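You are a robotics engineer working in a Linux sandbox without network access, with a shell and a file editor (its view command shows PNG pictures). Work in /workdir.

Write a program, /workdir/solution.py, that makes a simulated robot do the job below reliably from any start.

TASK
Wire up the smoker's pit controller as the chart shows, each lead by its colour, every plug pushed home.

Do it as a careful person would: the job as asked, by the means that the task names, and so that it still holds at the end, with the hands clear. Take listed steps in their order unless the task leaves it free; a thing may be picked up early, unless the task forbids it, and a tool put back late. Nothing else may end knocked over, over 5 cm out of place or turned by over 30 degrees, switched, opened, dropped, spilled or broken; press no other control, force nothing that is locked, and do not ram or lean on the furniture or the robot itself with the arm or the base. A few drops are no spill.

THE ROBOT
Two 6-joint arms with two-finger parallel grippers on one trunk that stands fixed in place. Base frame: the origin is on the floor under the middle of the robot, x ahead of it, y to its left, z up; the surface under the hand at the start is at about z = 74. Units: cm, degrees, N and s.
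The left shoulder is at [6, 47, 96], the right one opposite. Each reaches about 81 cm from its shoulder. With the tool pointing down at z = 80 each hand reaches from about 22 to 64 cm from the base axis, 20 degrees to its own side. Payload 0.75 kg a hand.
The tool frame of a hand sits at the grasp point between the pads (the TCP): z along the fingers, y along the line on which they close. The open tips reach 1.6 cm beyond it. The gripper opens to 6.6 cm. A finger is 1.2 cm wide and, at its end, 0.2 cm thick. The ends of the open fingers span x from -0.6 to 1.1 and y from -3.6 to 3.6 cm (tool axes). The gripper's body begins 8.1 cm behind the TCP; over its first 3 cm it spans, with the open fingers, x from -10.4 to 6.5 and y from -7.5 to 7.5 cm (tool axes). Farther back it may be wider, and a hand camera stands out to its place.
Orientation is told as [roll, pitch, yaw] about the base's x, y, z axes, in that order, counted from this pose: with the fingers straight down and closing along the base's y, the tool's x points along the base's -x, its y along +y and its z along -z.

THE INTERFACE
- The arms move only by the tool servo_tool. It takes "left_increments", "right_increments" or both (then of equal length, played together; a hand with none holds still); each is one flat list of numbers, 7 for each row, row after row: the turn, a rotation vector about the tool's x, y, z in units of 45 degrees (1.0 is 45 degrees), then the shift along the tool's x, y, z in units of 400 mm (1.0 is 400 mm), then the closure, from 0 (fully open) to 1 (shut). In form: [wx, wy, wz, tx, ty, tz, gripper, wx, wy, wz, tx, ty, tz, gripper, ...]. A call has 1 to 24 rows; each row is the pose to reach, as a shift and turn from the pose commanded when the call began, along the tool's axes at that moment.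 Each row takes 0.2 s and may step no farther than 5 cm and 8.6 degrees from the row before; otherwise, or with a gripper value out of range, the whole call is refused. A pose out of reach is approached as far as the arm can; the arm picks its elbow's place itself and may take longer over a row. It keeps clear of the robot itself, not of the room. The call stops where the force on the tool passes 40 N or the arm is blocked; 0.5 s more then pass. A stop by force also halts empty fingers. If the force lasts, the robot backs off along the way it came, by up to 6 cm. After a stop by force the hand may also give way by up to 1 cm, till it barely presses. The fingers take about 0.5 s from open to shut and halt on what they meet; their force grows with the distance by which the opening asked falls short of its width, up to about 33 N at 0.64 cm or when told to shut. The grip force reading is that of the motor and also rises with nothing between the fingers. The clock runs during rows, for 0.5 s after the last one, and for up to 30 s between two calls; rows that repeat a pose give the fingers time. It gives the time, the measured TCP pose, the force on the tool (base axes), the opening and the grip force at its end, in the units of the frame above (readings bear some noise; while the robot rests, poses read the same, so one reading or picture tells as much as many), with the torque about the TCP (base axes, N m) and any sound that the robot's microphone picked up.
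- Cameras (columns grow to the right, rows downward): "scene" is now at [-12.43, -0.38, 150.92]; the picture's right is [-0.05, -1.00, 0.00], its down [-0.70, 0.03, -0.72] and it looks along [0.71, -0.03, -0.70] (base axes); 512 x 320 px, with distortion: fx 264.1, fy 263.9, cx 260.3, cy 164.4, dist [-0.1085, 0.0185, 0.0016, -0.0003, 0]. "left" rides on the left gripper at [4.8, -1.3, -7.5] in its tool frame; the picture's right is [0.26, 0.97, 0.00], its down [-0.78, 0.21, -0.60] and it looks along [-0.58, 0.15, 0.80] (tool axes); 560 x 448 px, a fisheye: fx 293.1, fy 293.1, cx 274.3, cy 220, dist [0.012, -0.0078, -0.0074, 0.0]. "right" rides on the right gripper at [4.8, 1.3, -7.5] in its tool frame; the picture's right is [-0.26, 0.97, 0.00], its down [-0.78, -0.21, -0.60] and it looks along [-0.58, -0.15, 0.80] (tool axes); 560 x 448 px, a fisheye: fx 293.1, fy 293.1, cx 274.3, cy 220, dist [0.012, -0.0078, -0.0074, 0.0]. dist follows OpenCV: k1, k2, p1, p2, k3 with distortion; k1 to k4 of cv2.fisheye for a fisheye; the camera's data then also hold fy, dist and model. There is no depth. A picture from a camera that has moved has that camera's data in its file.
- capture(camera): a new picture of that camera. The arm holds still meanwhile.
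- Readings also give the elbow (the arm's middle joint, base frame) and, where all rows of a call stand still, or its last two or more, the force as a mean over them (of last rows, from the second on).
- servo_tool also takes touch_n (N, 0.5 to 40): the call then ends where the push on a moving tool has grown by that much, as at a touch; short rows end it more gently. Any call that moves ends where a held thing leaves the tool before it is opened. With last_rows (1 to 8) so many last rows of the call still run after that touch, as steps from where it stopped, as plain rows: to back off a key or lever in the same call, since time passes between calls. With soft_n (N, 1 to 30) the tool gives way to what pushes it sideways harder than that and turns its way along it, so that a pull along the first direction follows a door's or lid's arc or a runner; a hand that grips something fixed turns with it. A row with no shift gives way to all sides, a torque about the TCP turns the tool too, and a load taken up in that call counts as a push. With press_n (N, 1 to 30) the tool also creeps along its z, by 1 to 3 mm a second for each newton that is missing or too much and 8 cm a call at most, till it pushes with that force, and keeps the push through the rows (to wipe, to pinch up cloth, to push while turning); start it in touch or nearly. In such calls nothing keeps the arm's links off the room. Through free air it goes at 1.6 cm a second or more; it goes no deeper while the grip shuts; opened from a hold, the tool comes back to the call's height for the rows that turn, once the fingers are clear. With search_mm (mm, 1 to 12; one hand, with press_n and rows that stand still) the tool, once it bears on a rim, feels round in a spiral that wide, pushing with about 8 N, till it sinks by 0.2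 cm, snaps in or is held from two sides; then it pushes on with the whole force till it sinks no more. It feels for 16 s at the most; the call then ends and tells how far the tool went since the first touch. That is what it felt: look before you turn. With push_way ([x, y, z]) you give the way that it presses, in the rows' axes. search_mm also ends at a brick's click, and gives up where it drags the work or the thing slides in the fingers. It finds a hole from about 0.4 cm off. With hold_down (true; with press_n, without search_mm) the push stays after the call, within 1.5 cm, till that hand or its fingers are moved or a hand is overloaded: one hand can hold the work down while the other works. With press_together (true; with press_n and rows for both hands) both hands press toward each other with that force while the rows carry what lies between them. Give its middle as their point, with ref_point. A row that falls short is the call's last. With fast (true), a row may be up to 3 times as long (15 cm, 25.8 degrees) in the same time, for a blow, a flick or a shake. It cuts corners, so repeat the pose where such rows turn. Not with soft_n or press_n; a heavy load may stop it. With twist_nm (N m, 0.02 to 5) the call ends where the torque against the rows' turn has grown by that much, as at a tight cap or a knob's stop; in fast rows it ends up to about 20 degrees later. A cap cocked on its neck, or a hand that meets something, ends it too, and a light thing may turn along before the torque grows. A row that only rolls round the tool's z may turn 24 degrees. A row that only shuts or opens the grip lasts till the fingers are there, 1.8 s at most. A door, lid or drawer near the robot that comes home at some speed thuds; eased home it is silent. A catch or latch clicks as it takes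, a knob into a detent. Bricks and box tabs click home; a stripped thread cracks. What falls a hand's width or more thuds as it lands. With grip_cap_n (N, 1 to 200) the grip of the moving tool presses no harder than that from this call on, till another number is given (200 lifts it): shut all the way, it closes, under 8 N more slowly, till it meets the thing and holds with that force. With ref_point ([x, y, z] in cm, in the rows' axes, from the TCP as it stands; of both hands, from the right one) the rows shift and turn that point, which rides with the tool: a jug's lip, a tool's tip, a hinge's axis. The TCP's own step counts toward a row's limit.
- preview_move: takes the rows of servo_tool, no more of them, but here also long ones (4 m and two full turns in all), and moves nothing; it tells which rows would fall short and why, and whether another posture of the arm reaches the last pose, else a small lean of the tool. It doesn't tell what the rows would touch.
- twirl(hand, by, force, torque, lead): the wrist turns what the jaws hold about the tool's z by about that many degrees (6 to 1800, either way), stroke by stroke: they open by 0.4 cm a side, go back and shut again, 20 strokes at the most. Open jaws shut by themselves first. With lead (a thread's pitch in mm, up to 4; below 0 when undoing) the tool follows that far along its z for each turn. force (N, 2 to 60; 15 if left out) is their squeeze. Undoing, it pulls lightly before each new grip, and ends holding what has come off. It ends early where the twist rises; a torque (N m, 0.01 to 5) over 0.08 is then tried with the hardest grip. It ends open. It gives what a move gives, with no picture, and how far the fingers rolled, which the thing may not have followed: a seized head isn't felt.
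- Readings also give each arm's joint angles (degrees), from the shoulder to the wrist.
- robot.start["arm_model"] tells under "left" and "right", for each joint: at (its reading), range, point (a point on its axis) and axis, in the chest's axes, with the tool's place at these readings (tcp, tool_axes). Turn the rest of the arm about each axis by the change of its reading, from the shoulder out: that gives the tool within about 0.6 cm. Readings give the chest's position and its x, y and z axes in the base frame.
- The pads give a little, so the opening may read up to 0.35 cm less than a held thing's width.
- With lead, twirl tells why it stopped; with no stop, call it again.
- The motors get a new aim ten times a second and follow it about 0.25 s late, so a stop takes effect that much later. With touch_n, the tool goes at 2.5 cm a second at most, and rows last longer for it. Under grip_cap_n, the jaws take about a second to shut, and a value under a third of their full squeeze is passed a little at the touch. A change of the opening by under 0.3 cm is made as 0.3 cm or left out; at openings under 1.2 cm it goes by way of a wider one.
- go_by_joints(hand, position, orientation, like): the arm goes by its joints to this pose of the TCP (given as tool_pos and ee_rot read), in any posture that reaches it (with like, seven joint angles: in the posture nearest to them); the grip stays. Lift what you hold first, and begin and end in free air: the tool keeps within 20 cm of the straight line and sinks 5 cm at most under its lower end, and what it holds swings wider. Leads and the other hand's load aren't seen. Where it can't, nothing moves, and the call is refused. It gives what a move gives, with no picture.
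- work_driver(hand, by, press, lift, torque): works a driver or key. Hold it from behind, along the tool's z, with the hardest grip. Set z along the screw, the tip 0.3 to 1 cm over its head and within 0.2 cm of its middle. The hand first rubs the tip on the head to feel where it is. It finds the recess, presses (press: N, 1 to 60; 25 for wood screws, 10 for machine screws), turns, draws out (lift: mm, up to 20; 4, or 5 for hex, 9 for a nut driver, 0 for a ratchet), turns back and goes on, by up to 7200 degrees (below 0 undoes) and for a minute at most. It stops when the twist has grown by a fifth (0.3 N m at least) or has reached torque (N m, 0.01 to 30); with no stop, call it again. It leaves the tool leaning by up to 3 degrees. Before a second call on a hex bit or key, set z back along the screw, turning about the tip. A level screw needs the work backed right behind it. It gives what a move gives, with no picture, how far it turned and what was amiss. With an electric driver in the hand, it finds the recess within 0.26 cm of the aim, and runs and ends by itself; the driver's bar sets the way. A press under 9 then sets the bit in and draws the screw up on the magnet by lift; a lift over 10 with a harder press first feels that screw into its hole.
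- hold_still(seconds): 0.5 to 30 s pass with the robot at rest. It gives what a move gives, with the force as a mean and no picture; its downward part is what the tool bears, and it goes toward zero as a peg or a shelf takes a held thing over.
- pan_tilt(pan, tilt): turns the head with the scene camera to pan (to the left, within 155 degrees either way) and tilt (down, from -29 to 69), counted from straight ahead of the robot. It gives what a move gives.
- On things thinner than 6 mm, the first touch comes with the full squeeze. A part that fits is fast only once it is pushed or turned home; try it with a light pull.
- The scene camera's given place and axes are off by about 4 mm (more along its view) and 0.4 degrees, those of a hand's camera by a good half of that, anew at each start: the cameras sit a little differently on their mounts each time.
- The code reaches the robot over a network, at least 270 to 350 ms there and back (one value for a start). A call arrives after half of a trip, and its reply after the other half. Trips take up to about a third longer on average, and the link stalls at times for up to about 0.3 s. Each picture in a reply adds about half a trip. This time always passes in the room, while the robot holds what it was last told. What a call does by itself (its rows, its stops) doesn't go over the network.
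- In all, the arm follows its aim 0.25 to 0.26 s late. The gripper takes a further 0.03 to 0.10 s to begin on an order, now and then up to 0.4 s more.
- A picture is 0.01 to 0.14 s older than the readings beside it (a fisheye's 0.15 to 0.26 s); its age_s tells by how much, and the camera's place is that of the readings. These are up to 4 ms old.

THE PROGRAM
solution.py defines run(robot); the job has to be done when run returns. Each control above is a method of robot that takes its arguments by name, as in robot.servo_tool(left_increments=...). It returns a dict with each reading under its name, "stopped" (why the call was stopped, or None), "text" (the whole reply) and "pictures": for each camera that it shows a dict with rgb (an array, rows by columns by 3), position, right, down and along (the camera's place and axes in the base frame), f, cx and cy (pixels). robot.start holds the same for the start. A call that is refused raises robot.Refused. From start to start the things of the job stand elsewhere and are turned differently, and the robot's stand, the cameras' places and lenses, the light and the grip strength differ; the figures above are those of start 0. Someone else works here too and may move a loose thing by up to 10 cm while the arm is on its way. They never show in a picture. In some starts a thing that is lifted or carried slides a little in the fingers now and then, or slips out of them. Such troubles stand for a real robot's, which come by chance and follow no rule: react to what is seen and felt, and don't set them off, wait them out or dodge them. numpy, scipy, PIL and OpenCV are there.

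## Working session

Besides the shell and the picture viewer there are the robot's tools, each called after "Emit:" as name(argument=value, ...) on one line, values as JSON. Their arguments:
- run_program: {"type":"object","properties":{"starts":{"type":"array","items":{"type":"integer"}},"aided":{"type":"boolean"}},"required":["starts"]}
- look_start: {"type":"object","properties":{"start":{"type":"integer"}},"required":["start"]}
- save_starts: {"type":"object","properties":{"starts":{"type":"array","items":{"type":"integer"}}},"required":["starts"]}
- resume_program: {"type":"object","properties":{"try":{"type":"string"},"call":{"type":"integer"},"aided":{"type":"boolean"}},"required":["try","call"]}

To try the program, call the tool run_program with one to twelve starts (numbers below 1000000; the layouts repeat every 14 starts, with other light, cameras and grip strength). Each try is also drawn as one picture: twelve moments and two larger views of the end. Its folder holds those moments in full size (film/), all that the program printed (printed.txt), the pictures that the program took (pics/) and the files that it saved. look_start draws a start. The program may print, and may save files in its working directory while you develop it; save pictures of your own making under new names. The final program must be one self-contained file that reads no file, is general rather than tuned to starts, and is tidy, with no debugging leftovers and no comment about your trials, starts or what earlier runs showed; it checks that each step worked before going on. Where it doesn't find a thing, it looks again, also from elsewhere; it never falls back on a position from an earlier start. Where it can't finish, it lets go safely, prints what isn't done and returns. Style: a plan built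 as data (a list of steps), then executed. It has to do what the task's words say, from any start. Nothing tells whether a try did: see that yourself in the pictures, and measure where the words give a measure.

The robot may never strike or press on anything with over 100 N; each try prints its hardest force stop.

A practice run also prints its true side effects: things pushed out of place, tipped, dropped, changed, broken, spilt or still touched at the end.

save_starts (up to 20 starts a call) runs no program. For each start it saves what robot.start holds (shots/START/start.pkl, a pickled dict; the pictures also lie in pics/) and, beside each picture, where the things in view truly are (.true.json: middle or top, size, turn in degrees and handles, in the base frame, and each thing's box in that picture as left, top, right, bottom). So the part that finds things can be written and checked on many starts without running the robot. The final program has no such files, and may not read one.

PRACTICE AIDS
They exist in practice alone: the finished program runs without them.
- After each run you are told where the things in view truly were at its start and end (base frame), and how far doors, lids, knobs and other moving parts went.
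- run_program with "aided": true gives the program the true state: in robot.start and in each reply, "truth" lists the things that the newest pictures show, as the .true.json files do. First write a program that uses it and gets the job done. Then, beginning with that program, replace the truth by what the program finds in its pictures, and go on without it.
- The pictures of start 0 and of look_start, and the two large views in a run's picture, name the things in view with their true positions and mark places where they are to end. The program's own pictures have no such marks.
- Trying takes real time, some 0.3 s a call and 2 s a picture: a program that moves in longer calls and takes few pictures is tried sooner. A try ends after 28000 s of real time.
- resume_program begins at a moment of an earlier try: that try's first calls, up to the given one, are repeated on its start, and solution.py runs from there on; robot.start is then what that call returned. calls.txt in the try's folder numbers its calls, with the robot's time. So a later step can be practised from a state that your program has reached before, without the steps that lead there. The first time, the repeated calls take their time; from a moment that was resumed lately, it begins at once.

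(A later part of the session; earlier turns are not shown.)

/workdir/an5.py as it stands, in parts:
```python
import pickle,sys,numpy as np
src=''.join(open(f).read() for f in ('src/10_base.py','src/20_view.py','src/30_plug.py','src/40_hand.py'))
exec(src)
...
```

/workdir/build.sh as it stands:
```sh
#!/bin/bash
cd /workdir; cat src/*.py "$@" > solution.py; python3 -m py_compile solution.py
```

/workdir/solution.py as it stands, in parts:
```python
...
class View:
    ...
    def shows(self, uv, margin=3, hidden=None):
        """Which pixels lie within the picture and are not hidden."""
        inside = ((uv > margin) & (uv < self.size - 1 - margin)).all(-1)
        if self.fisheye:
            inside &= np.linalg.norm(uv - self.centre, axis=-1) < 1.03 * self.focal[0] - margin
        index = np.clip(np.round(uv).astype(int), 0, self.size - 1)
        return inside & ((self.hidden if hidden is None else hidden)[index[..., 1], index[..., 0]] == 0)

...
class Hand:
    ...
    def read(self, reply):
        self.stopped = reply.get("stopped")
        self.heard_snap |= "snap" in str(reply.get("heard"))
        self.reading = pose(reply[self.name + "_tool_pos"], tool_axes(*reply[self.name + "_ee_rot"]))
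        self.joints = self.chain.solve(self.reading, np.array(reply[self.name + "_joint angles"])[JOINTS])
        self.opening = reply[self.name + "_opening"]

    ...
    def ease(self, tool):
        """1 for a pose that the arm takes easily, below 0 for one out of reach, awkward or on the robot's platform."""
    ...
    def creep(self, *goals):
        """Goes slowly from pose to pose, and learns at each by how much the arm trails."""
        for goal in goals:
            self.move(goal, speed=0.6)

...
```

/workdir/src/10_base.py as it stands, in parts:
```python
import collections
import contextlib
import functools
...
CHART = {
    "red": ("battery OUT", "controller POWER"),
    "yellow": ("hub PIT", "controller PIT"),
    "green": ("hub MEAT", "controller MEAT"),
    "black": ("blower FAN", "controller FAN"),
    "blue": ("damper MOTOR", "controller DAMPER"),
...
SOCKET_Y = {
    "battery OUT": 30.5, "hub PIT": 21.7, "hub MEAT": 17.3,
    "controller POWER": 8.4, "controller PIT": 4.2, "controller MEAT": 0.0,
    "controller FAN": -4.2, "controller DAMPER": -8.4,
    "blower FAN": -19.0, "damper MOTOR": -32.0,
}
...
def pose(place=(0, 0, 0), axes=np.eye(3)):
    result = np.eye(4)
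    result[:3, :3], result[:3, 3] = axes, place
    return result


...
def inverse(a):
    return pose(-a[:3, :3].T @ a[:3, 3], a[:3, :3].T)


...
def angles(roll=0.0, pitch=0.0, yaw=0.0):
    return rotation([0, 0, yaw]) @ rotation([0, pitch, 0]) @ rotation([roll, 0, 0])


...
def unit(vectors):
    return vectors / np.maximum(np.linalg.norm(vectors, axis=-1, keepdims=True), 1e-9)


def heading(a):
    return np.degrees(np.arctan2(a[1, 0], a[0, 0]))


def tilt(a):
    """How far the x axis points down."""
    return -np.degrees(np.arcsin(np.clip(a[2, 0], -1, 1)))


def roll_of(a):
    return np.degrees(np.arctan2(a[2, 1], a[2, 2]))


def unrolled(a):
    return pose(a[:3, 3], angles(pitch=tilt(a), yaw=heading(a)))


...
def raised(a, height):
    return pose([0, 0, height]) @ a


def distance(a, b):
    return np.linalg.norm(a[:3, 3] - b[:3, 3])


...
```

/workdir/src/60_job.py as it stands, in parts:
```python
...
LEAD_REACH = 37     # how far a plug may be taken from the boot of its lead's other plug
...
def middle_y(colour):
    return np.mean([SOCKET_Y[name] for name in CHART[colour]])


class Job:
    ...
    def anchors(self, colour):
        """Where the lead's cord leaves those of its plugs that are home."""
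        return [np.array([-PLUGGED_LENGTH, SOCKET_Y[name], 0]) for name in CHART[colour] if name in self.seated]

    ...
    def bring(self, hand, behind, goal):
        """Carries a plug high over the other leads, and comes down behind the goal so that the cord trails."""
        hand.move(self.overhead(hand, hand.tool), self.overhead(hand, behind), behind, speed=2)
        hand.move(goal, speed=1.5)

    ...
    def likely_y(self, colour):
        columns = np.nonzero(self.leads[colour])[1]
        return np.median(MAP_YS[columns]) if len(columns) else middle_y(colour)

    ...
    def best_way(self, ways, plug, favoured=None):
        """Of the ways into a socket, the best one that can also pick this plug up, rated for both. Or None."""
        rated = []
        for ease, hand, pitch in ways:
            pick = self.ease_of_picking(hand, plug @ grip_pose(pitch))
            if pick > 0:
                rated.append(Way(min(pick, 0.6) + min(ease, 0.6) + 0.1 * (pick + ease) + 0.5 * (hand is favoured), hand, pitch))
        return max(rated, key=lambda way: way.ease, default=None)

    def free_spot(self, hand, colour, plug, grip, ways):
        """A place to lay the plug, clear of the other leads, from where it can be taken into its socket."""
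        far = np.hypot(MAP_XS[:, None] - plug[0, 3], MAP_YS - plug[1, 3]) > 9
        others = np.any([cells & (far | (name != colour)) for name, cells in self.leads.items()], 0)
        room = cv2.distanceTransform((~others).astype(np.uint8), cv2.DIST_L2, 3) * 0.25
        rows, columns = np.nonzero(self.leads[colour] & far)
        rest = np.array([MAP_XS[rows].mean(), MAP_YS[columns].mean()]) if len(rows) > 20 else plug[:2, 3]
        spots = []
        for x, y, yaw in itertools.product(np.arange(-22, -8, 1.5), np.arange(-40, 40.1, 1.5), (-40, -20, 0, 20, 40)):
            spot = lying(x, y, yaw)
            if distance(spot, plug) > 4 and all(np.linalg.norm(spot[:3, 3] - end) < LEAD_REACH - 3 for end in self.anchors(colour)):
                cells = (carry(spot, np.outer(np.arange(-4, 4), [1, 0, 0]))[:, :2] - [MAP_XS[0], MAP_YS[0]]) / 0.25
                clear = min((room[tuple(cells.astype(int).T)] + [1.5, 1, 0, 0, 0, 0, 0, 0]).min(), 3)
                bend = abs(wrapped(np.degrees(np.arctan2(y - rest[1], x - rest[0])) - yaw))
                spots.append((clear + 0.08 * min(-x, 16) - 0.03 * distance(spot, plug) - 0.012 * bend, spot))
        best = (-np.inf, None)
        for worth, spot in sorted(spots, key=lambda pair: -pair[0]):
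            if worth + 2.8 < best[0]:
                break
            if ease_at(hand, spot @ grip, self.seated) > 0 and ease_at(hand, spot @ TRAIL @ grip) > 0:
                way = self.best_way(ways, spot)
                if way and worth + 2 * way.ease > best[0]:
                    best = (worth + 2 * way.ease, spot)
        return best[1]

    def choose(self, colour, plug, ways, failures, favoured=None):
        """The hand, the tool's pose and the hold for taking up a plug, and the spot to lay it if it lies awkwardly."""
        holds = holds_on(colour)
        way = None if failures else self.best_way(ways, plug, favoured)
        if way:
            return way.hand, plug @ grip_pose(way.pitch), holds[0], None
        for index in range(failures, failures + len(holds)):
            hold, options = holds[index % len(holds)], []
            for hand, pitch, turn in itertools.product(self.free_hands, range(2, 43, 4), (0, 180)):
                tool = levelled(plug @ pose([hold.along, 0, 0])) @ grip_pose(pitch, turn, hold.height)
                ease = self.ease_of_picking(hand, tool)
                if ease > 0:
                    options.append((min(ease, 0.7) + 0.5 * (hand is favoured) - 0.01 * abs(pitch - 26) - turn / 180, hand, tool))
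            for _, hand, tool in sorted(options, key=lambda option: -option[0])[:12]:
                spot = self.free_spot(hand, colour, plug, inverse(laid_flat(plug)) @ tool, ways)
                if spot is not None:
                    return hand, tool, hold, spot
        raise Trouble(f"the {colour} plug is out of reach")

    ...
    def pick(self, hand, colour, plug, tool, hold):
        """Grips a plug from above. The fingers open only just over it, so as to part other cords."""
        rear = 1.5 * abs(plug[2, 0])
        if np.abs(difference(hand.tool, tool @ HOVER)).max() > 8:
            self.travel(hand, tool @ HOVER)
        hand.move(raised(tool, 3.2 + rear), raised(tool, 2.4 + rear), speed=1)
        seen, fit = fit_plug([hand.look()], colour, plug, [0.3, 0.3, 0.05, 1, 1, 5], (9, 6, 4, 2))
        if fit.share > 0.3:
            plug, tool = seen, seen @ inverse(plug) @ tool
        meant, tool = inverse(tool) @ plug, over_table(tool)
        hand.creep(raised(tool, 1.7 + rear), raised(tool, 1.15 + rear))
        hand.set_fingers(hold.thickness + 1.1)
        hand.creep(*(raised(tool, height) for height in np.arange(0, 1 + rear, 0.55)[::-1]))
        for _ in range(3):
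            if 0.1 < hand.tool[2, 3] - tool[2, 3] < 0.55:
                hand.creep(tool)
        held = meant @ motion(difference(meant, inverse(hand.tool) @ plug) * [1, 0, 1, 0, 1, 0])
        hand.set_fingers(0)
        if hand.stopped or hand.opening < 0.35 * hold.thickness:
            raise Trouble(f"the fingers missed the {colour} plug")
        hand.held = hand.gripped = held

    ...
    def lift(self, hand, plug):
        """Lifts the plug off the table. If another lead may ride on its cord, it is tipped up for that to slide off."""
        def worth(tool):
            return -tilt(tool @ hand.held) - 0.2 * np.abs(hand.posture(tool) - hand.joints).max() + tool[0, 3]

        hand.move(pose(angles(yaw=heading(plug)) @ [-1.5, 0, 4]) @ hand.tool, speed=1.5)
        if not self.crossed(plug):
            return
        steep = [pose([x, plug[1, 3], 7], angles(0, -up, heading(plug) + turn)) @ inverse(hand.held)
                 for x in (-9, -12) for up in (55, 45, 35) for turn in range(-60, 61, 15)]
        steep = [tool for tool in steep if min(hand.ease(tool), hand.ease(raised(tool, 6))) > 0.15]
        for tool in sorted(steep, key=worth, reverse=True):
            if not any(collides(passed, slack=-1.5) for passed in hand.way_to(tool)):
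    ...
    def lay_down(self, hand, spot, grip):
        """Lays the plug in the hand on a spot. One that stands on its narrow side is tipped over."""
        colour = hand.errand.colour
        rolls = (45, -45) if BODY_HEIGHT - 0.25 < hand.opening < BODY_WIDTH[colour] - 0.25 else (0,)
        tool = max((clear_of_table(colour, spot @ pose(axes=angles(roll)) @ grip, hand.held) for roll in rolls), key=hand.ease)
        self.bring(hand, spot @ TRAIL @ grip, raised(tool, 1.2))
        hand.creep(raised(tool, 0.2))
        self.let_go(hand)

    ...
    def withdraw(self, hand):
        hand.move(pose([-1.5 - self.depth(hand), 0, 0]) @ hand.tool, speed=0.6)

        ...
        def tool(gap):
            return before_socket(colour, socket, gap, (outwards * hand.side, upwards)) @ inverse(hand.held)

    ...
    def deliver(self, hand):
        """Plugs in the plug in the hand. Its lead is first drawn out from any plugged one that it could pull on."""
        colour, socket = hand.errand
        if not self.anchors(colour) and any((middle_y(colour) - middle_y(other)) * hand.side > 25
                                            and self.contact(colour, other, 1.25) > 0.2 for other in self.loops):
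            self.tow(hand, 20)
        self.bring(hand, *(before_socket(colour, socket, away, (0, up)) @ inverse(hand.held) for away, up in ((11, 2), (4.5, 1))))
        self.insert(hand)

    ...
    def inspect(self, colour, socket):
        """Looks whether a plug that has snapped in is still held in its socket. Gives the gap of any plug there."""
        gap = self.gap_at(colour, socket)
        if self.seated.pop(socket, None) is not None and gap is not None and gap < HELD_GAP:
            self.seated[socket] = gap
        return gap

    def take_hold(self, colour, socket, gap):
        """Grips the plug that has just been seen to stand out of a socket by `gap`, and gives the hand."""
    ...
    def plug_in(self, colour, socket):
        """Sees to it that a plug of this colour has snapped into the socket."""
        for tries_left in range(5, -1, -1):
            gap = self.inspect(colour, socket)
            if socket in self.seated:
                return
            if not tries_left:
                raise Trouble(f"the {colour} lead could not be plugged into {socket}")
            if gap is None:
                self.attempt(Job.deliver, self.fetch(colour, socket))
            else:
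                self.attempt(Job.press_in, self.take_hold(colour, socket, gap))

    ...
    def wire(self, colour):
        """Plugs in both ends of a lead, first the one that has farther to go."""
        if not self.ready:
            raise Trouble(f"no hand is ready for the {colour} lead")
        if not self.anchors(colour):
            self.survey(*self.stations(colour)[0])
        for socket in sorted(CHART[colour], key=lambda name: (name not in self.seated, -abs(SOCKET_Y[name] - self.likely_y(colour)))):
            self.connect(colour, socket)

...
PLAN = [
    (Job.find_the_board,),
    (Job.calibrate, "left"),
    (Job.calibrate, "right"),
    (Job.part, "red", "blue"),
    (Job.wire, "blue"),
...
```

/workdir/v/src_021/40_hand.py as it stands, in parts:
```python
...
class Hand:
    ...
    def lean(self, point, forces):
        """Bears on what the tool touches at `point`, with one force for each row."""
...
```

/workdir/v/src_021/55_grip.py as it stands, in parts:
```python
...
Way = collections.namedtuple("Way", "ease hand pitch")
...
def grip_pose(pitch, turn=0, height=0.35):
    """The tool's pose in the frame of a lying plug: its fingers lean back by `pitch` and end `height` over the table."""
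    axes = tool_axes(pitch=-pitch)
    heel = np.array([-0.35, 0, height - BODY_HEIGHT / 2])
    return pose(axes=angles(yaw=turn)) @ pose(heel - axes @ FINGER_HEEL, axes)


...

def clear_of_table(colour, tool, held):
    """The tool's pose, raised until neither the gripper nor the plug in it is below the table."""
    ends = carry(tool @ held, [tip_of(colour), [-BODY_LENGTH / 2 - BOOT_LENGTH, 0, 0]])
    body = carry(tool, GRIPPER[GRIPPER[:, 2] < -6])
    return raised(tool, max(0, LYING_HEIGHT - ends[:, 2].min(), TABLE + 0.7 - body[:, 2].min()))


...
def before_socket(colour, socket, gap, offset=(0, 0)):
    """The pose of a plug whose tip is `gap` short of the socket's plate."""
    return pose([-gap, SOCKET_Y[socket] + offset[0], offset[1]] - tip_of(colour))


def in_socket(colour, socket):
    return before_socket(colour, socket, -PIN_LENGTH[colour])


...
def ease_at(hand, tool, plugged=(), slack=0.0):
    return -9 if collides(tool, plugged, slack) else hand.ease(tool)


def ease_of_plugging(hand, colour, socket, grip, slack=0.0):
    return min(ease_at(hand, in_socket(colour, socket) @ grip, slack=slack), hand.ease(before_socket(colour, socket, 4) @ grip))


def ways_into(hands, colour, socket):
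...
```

```bash
cd /workdir && for d in runs/021_*; do echo -n "$d: "; grep -c "stopped in row" $d/dbg.txt | tr '\n' ' '; grep -c "lean.*STOP" $d/dbg.txt | tr '\n' ' '; grep -c "out of reach" $d/dbg.txt | tr '\n' ' '; grep -o "heard: [^']*" $d/dbg.txt | sort | uniq -c | tr '\n' ' '; grep -c LOST $d/dbg.txt; done; awk 'length>126{print FILENAME":"FNR": "length}' src/*.py
```

```text
runs/021_start138: 8 8 0      10 heard: snap 5
runs/021_start139: 4 4 0      10 heard: snap 10
runs/021_start140: 4 4 0      10 heard: snap 12
runs/021_start141: 4 4 0      10 heard: snap 9
runs/021_start142: 5 4 0      10 heard: snap 13
runs/021_start143: 13 11 0      10 heard: snap 8
runs/021_start144: 9 9 0      10 heard: snap 13
runs/021_start145: 4 4 0      10 heard: snap 11
runs/021_start146: 13 13 0       1 heard: pop      11 heard: snap 23
runs/021_start147: 6 6 0      10 heard: snap 14
runs/021_start148: 8 8 0       1 heard: pop      11 heard: snap 15
runs/021_start149: 2 2 0      10 heard: snap 11
src/55_grip.py:81: 128
src/60_job.py:192: 128
src/60_job.py:205: 132
src/60_job.py:232: 129
src/60_job.py:312: 127
src/60_job.py:438: 130
src/60_job.py:516: 140
src/60_job.py:546: 134
```

```bash
cd /workdir && grep -n -B6 -A3 "stopped in row" runs/021_start142/dbg.txt | grep -v "lean" | cut -c1-220 | head -60; echo; grep -n -B8 -A6 "left the tool" runs/021_start143/dbg.txt | cut -c1-220 | head -60;  grep -n -B3 -A1 LOST runs/021_start142/dbg.txt | grep -E "^[0-9]+-#|LOST" | cut -c1-140
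```

```text
340-     #251 creep err [ 0.01 -0.01 -0.03] F [-9.8 10.7  1.8] T [-0.14 -0.17 -0.11] trim [0.06 0.06 0.34]
341-#251 t=493 snap_in(left:green:hub MEAT)
346:   #256 ['stopped in row 6 (left hand): the force on the tool passed its limit at 40 N (the readings are from after the stop); the commanded pose is now the measured one']
348-   #257 ['heard: snap']
--
526-     fit yellow [ 0.06  0.02 -0.01  0.73  0.17  1.27] 56/58 [-12.76  35.84  -3.7 ] [-12.2  -0.2  63.5] None
527-     #382 creep err [ 0.24 -0.11  0.02] F [-7.5  5.5  3.4] T [-0.11 -0.09 -0.09] trim [-0.09  0.1  -0.29]
528-     #383 creep err [ 0.14 -0.08  0.01] F [-6.4  3.2  3.7] T [0.21 0.04 0.09] trim [-0.18  0.15 -0.29]
529-     #384 fingers 2.4 -> 2.39 F [ 3.4 -1.8  0.2] q [ 38.  20. 130. -41.  26. 138.]
530-     #385 creep err [ 0.55 -0.22  0.58] F [-5.1  3.6 17.9] T [0.23 0.21 0.1 ] trim [-0.49  0.27 -0.64]
531-     #386 creep err [ 0.78 -0.37  1.12] F [-9.9  8.  30.7] T [-0.07  0.38 -0.03] trim [-0.93  0.47 -1.31]
532:   #387 ['stopped in row 1 (left hand): the force on the tool passed its limit at 40 N (the readings are from after the stop); the commanded pose is now the measured one']
533-     #387 fingers 0.0 -> 0.76 F [0.8 0.5 5. ] q [ 38.  20. 130. -45.  24. 142.]
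534-   !! pick: the fingers missed the yellow plug
535-#387 t=781 let_go(left)
--
803-     #574 creep err [-0.02  0.08 -0.01] F [-10.2   8.8   2.4] T [0.18 0.09 0.06] trim [ 0.37 -0.31  0.87]
804-     #575 creep err [-0.01  0.01 -0.08] F [-11.4   8.8   2.6] T [0.19 0.1  0.05] trim [ 0.38 -0.32  0.91]
805-     #576 creep err [ 0.04 -0.   -0.07] F [-8.1  6.8  2.3] T [0.2  0.15 0.07] trim [ 0.36 -0.32  0.96]
806-     #577 fingers 0.0 -> 1.20 F [-4.9  3.4  5.3] q [ 44.  42.  78. -13.  50.  50.]
807-   -> take_hold left:green:hub MEAT
809:   #579 ['stopped in row 5 (left hand): the force on the tool passed its limit at 40 N (the readings are from after the stop); the commanded pose is now the measured one']
--
857-     #611 creep err [0.02 0.06 0.02] F [-10.7  14.6   3. ] T [0.15 0.12 0.18] trim [-0.01 -0.26  0.5 ]
858-     #612 creep err [ 0.04 -0.07  0.07] F [-10.3  17.8   3.6] T [-0.15 -0.15 -0.12] trim [-0.04 -0.22  0.46]
859-     #613 fingers 0.0 -> 1.22 F [-10.7  17.    3. ] q [ 59.  57.  54. -36.  55.  75.]
860-   -> take_hold left:yellow:controller PIT
863:   #616 ['stopped in row 3 (left hand): the force on the tool passed its limit at 40 N (the readings are from after the stop); the commanded pose is now the measured one']
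866-#617 t=1237 let_go(left:yellow:controller PIT)
--
910-     #648 creep err [-0.06  0.   -0.08] F [-11.1 -11.3   3.9] T [-0.16  0.19 -0.12] trim [0.34 0.25 0.7 ]
911-     #649 creep err [ 0.11 -0.   -0.03] F [-11.6 -11.4   2.3] T [-0.05  0.08 -0.05] trim [0.27 0.25 0.72]
912-     #650 fingers 0.0 -> 1.20 F [-10.8 -11.9   2.1] q [ 47.  46.  72. -19.  53.  51.]
913-   -> take_hold right:black:controller FAN
916:   #653 ['stopped in row 6 (right hand): the force on the tool passed its limit at 40 N (the readings are from after the stop); the commanded pose is now the measured one']
919-#654 t=1312 let_go(right:black:controller FAN)

303-     #232 fingers 2.4 -> 2.41 F [-1.4 -1.1  0.5] q [ 38.  39.  92.  28.  30. -54.]
304-     #233 creep err [-0.04 -0.1  -0.17] F [-3.  -2.7  3.7] T [ 0.06 -0.02 -0.04] trim [0.36 0.01 0.37]
305-     #234 creep err [-0.21 -0.15 -0.32] F [-7.4 -5.3  5.1] T [-0.13  0.24  0.15] trim [0.48 0.09 0.56]
306-     #235 creep err [ 0.06  0.   -0.04] F [-9.  -7.5  4.2] T [-0.07  0.2   0.16] trim [0.44 0.09 0.58]
307-     #236 fingers 0.0 -> 1.22 F [-3.5 -2.8  4.3] q [ 38.  41.  92.  29.  28. -56.]
308-#236 t=487 lift(right:green:hub MEAT, [ -8.87 -10.04  -3.6 ] [ 2.8 10.3 69. ])
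309-   crossed False
310-#237 t=489 lay_down(right:green:hub MEAT, [-16.     2.    -3.85] [ 0.  0. 40.], [-0.36  0.    1.82] [180.  26. 180.])
311:   #238 ['stopped in row 14 (right hand): the held thing left the tool; the commanded pose is now the measured one']
312:   !! lay_down: the right arm was stopped: stopped in row 14 (right hand): the held thing left the tool; the commanded pose is now the measured one
313-#239 t=497 let_go(right:green:hub MEAT)
314-     #240 fingers 2.4 -> 2.41 F [-3.3 -1.3  0.3] q [ 38.  41.  91.  29.  30. -54.]
315-#241 t=502 locate(green, hub MEAT, [])
316-#241 t=502 survey(right, -20)
317-  #243 look right  jump [-0.01 -0.01 -0.13 -0.13 -0.   -0.03]
318-#243 t=507 survey(right, -7)
6-#14 t=25 survey(left, 36)
7:  #16 look left LOST jump [ 0.01 -0.03  0.    0.03  0.03 -0.02]
8-#16 t=29 survey(left, 20)
99-#82 t=150 pick(right, blue, [-14.23  -4.67  -3.85] [ 0.   0.  59.9], [-14.34  -4.87  -2.29] [ 180.    22.  -120.1], hold0.0)
100:  #84 look right LOST jump [ 0.05 -0.14  0.01  0.05 -0.05  0.03]
222-#160 t=301 pick(left, red, [-7.29 24.68 -3.85] [ 0.   0.  14.2], [-7.77 24.56 -2.29] [ 180.    30.  -165.8], hold0.0)
223:  #162 look left LOST jump [-0.   -0.02  0.05 -0.06  0.02 -0.02]
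461-#336 t=678 pick(left, yellow, [-6.35 29.95 -3.85] [ 0.   0.  37.2], [-6.84 29.58 -2.3 ] [ 180.    34.  -142.8], hold0.0)
462:  #338 look left LOST jump [ 0.02 -0.11  0.06  0.05  0.04  0.02]
518-#374 t=755 examine(left, yellow, [-12.7   35.72  -3.85] [ 0.  0. 60.], [-12.94  35.3   -2.29] [-180.   30. -120.])
519:  #376 look left LOST jump [ 0.   -0.09  0.02 -0.04 -0.02 -0.03]
520:  #378 look left LOST jump [ 0.02 -0.09  0.05 -0.01 -0.04 -0.06]
524-#378 t=763 pick(left, yellow, [-12.77  35.78  -3.69] [-12.9  -0.6  62.3], [-13.06  35.95  -2.2 ] [-166.7   14.2 -114.5], hold0.0)
525:  #381 look left LOST jump [ 0.   -0.1   0.05  0.   -0.02 -0.04]
542-#391 t=790 examine(left, yellow, [-11.95  35.23  -3.85] [ 0.  0. 60.], [-11.93  35.27  -1.93] [-180.   26. -120.])
543:  #393 look left LOST jump [ 0.02 -0.08  0.02  0.01 -0.06  0.01]
544:  #395 look left LOST jump [-0.   -0.12  0.02  0.   -0.01 -0.02]
548-#395 t=798 pick(left, yellow, [-11.96  35.3   -3.69] [-17.3   0.3  60.7], [-11.94  35.33  -1.78] [-180.    26.  -119.3], hold0.4)
549:  #397 look left LOST jump [-0.02 -0.1   0.03  0.04 -0.   -0.02]
564-#409 t=830 examine(left, yellow, [-14.5   32.    -3.85] [ 0.  0. 40.], [-14.87  31.69  -2.29] [-180.   30. -140.])
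566:  #413 look left LOST jump [-0.01 -0.1   0.06  0.02  0.04 -0.  ]
688-#493 t=991 examine(right, black, [ -8.35 -30.85  -3.85] [  0.   0. -60.], [ -8.59 -30.43  -2.29] [180.  30. 120.])
690:  #497 look right LOST jump [ 0.08  0.03  0.01 -0.04  0.01  0.06]
694-#497 t=999 pick(right, black, [ -8.43 -30.94  -3.85] [  0.    0.  -59.2], [ -8.68 -30.52  -2.29] [180.   30.  120.8], hold0.0)
695:  #499 look right LOST jump [ 0.08  0.01  0.01  0.   -0.02  0.03]
```

```bash
cd /workdir && python3 - <<'E'
def sub(p,a,b):
    s=open(p).read();assert s.count(a)==1,(p,a,s.count(a));open(p,'w').write(s.replace(a,b))
sub('src/55_grip.py','''def clear_of_table(''','''def backed_off(tool, height):
    """The tool's pose raised, but not shifted along the line on which the fingers close."""
    return pose(height * unit([0, 0, 1] - tool[2, 1] * tool[:3, 1])) @ tool


def clear_of_table(''')
J='src/60_job.py'
sub(J,'''hand.creep(raised(tool, 1.7 + rear), raised(tool, 1.15 + rear))''','''hand.creep(backed_off(tool, 1.7 + rear), backed_off(tool, 1.15 + rear))''')
sub(J,'''hand.creep(*(raised(tool, height) for height in np.arange''','''hand.creep(*(backed_off(tool, height) for height in np.arange''')
sub('src/55_grip.py','''    return min(ease_at(hand, in_socket(colour, socket) @ grip, slack=slack), hand.ease(before_socket(colour, socket, 4) @ grip))
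''','''    return min(ease_at(hand, in_socket(colour, socket) @ grip, slack=slack),
               hand.ease(before_socket(colour, socket, 4) @ grip))
''')
sub(J,'''                rated.append(Way(min(pick, 0.6) + min(ease, 0.6) + 0.1 * (pick + ease) + 0.5 * (hand is favoured), hand, pitch))
''','''                worth = min(pick, 0.6) + min(ease, 0.6) + 0.1 * (pick + ease) + 0.5 * (hand is favoured)
                rated.append(Way(worth, hand, pitch))
''')
sub(J,'''            if distance(spot, plug) > 4 and all(np.linalg.norm(spot[:3, 3] - end) < LEAD_REACH - 3 for end in self.anchors(colour)):
''','''            slack = all(np.linalg.norm(spot[:3, 3] - end) < LEAD_REACH - 3 for end in self.anchors(colour))
            if slack and distance(spot, plug) > 4:
''')
sub(J,'''                    options.append((min(ease, 0.7) + 0.5 * (hand is favoured) - 0.01 * abs(pitch - 26) - turn / 180, hand, tool))
''','''                    worth = min(ease, 0.7) + 0.5 * (hand is favoured) - 0.01 * abs(pitch - 26) - turn / 180
                    options.append((worth, hand, tool))
''')
sub(J,'''        tool = max((clear_of_table(colour, spot @ pose(axes=angles(roll)) @ grip, hand.held) for roll in rolls), key=hand.ease)
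''','''        tool = max((clear_of_table(colour, spot @ pose(axes=angles(roll)) @ grip, hand.held) for roll in rolls),
                   key=hand.ease)
''')
sub(J,'''        self.bring(hand, *(before_socket(colour, socket, away, (0, up)) @ inverse(hand.held) for away, up in ((11, 2), (4.5, 1))))
''','''        behind, before = before_socket(colour, socket, 11, (0, 2)), before_socket(colour, socket, 4.5, (0, 1))
        self.bring(hand, behind @ inverse(hand.held), before @ inverse(hand.held))
''')
sub(J,'''        gap = self.inspect(colour, socket)
        if socket in self.seated:
            hand = self.take_hold(colour, socket, gap)
            del self.seated[socket]
            self.withdraw(hand)
            high = max((pose([-14, y, 43]) @ inverse(hand.held) for y in range(-40, 41, 4)),
                       key=lambda tool: min(hand.ease(tool), hand.ease(raised(tool, -27)), 0.4) - 0.01 * abs(tool[1, 3] - middle_y(colour)))
''','''        def worth(tool):
            return min(hand.ease(tool), hand.ease(raised(tool, -27)), 0.4) - 0.01 * abs(tool[1, 3] - middle_y(colour))

        gap = self.inspect(colour, socket)
        if socket in self.seated:
            hand = self.take_hold(colour, socket, gap)
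            del self.seated[socket]
            self.withdraw(hand)
            high = max((pose([-14, y, 43]) @ inverse(hand.held) for y in range(-40, 41, 4)), key=worth)
''')
sub(J,'''        for socket in sorted(CHART[colour], key=lambda name: (name not in self.seated, -abs(SOCKET_Y[name] - self.likely_y(colour)))):
''','''        lead_y = self.likely_y(colour)
        for socket in sorted(CHART[colour], key=lambda name: (name not in self.seated, -abs(SOCKET_Y[name] - lead_y))):
''')
sub('src/10_base.py','''import collections
''','''"""Wires up the smoker's pit controller as its chart shows.

The head camera finds the board. Each hand then keeps track of where it truly is by the board's edges in its own camera,
finds a plug by its colour and shape, and pushes it into its socket until it is heard to snap in. At the end all plugs
are pressed home and looked at once more. The steps are listed in PLAN.
"""
import collections
''')
E
./build.sh && awk 'length>124{print FILENAME":"FNR": "length}' src/*.py; python3 - <<'E'
import numpy as np
exec(open('/workdir/solution.py').read())
for r in (0,18,-18):
    P=pose([-10,3,-3.7],angles(r,5,40));T=P@grip_pose(30)
    print((inverse(P)@backed_off(T,1))[:3,3]-(inverse(P)@T)[:3,3],(backed_off(T,1)-T)[:3,3], roll_of(unrolled(P)),tilt(unrolled(P)),heading(unrolled(P)))
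E
python3 t13.py | tail -3
```

```text
src/20_view.py:191: 125
src/40_hand.py:77: 125
[-0.08715574  0.          0.9961947 ] [0. 0. 1.] 0.0 5.0 40.0
[-0.09160425  0.          0.99579549] [ 0.19112173 -0.2413268   0.95143779] 0.0 5.0 40.0
[-9.16042477e-02  1.77635684e-15  9.95795492e-01] [-0.20447256  0.23012412  0.95143779] 0.0 5.0 40.0
Counter({(-9, 55): 91, (-12, 55): 4, (-9, 45): 2, (-12, 35): 1, (-12, 45): 1}) 0.2618138790130615
```

```bash
cd /workdir && ./build.sh && rm -rf v/src_022 && cp -r src v/src_022 && grep -c -i -E "dbg|pickle|truth|open\(" solution.py; md5sum solution.py
```

```text
0
df67635f1b5984d9f765a152cdc8f6a2  solution.py
```

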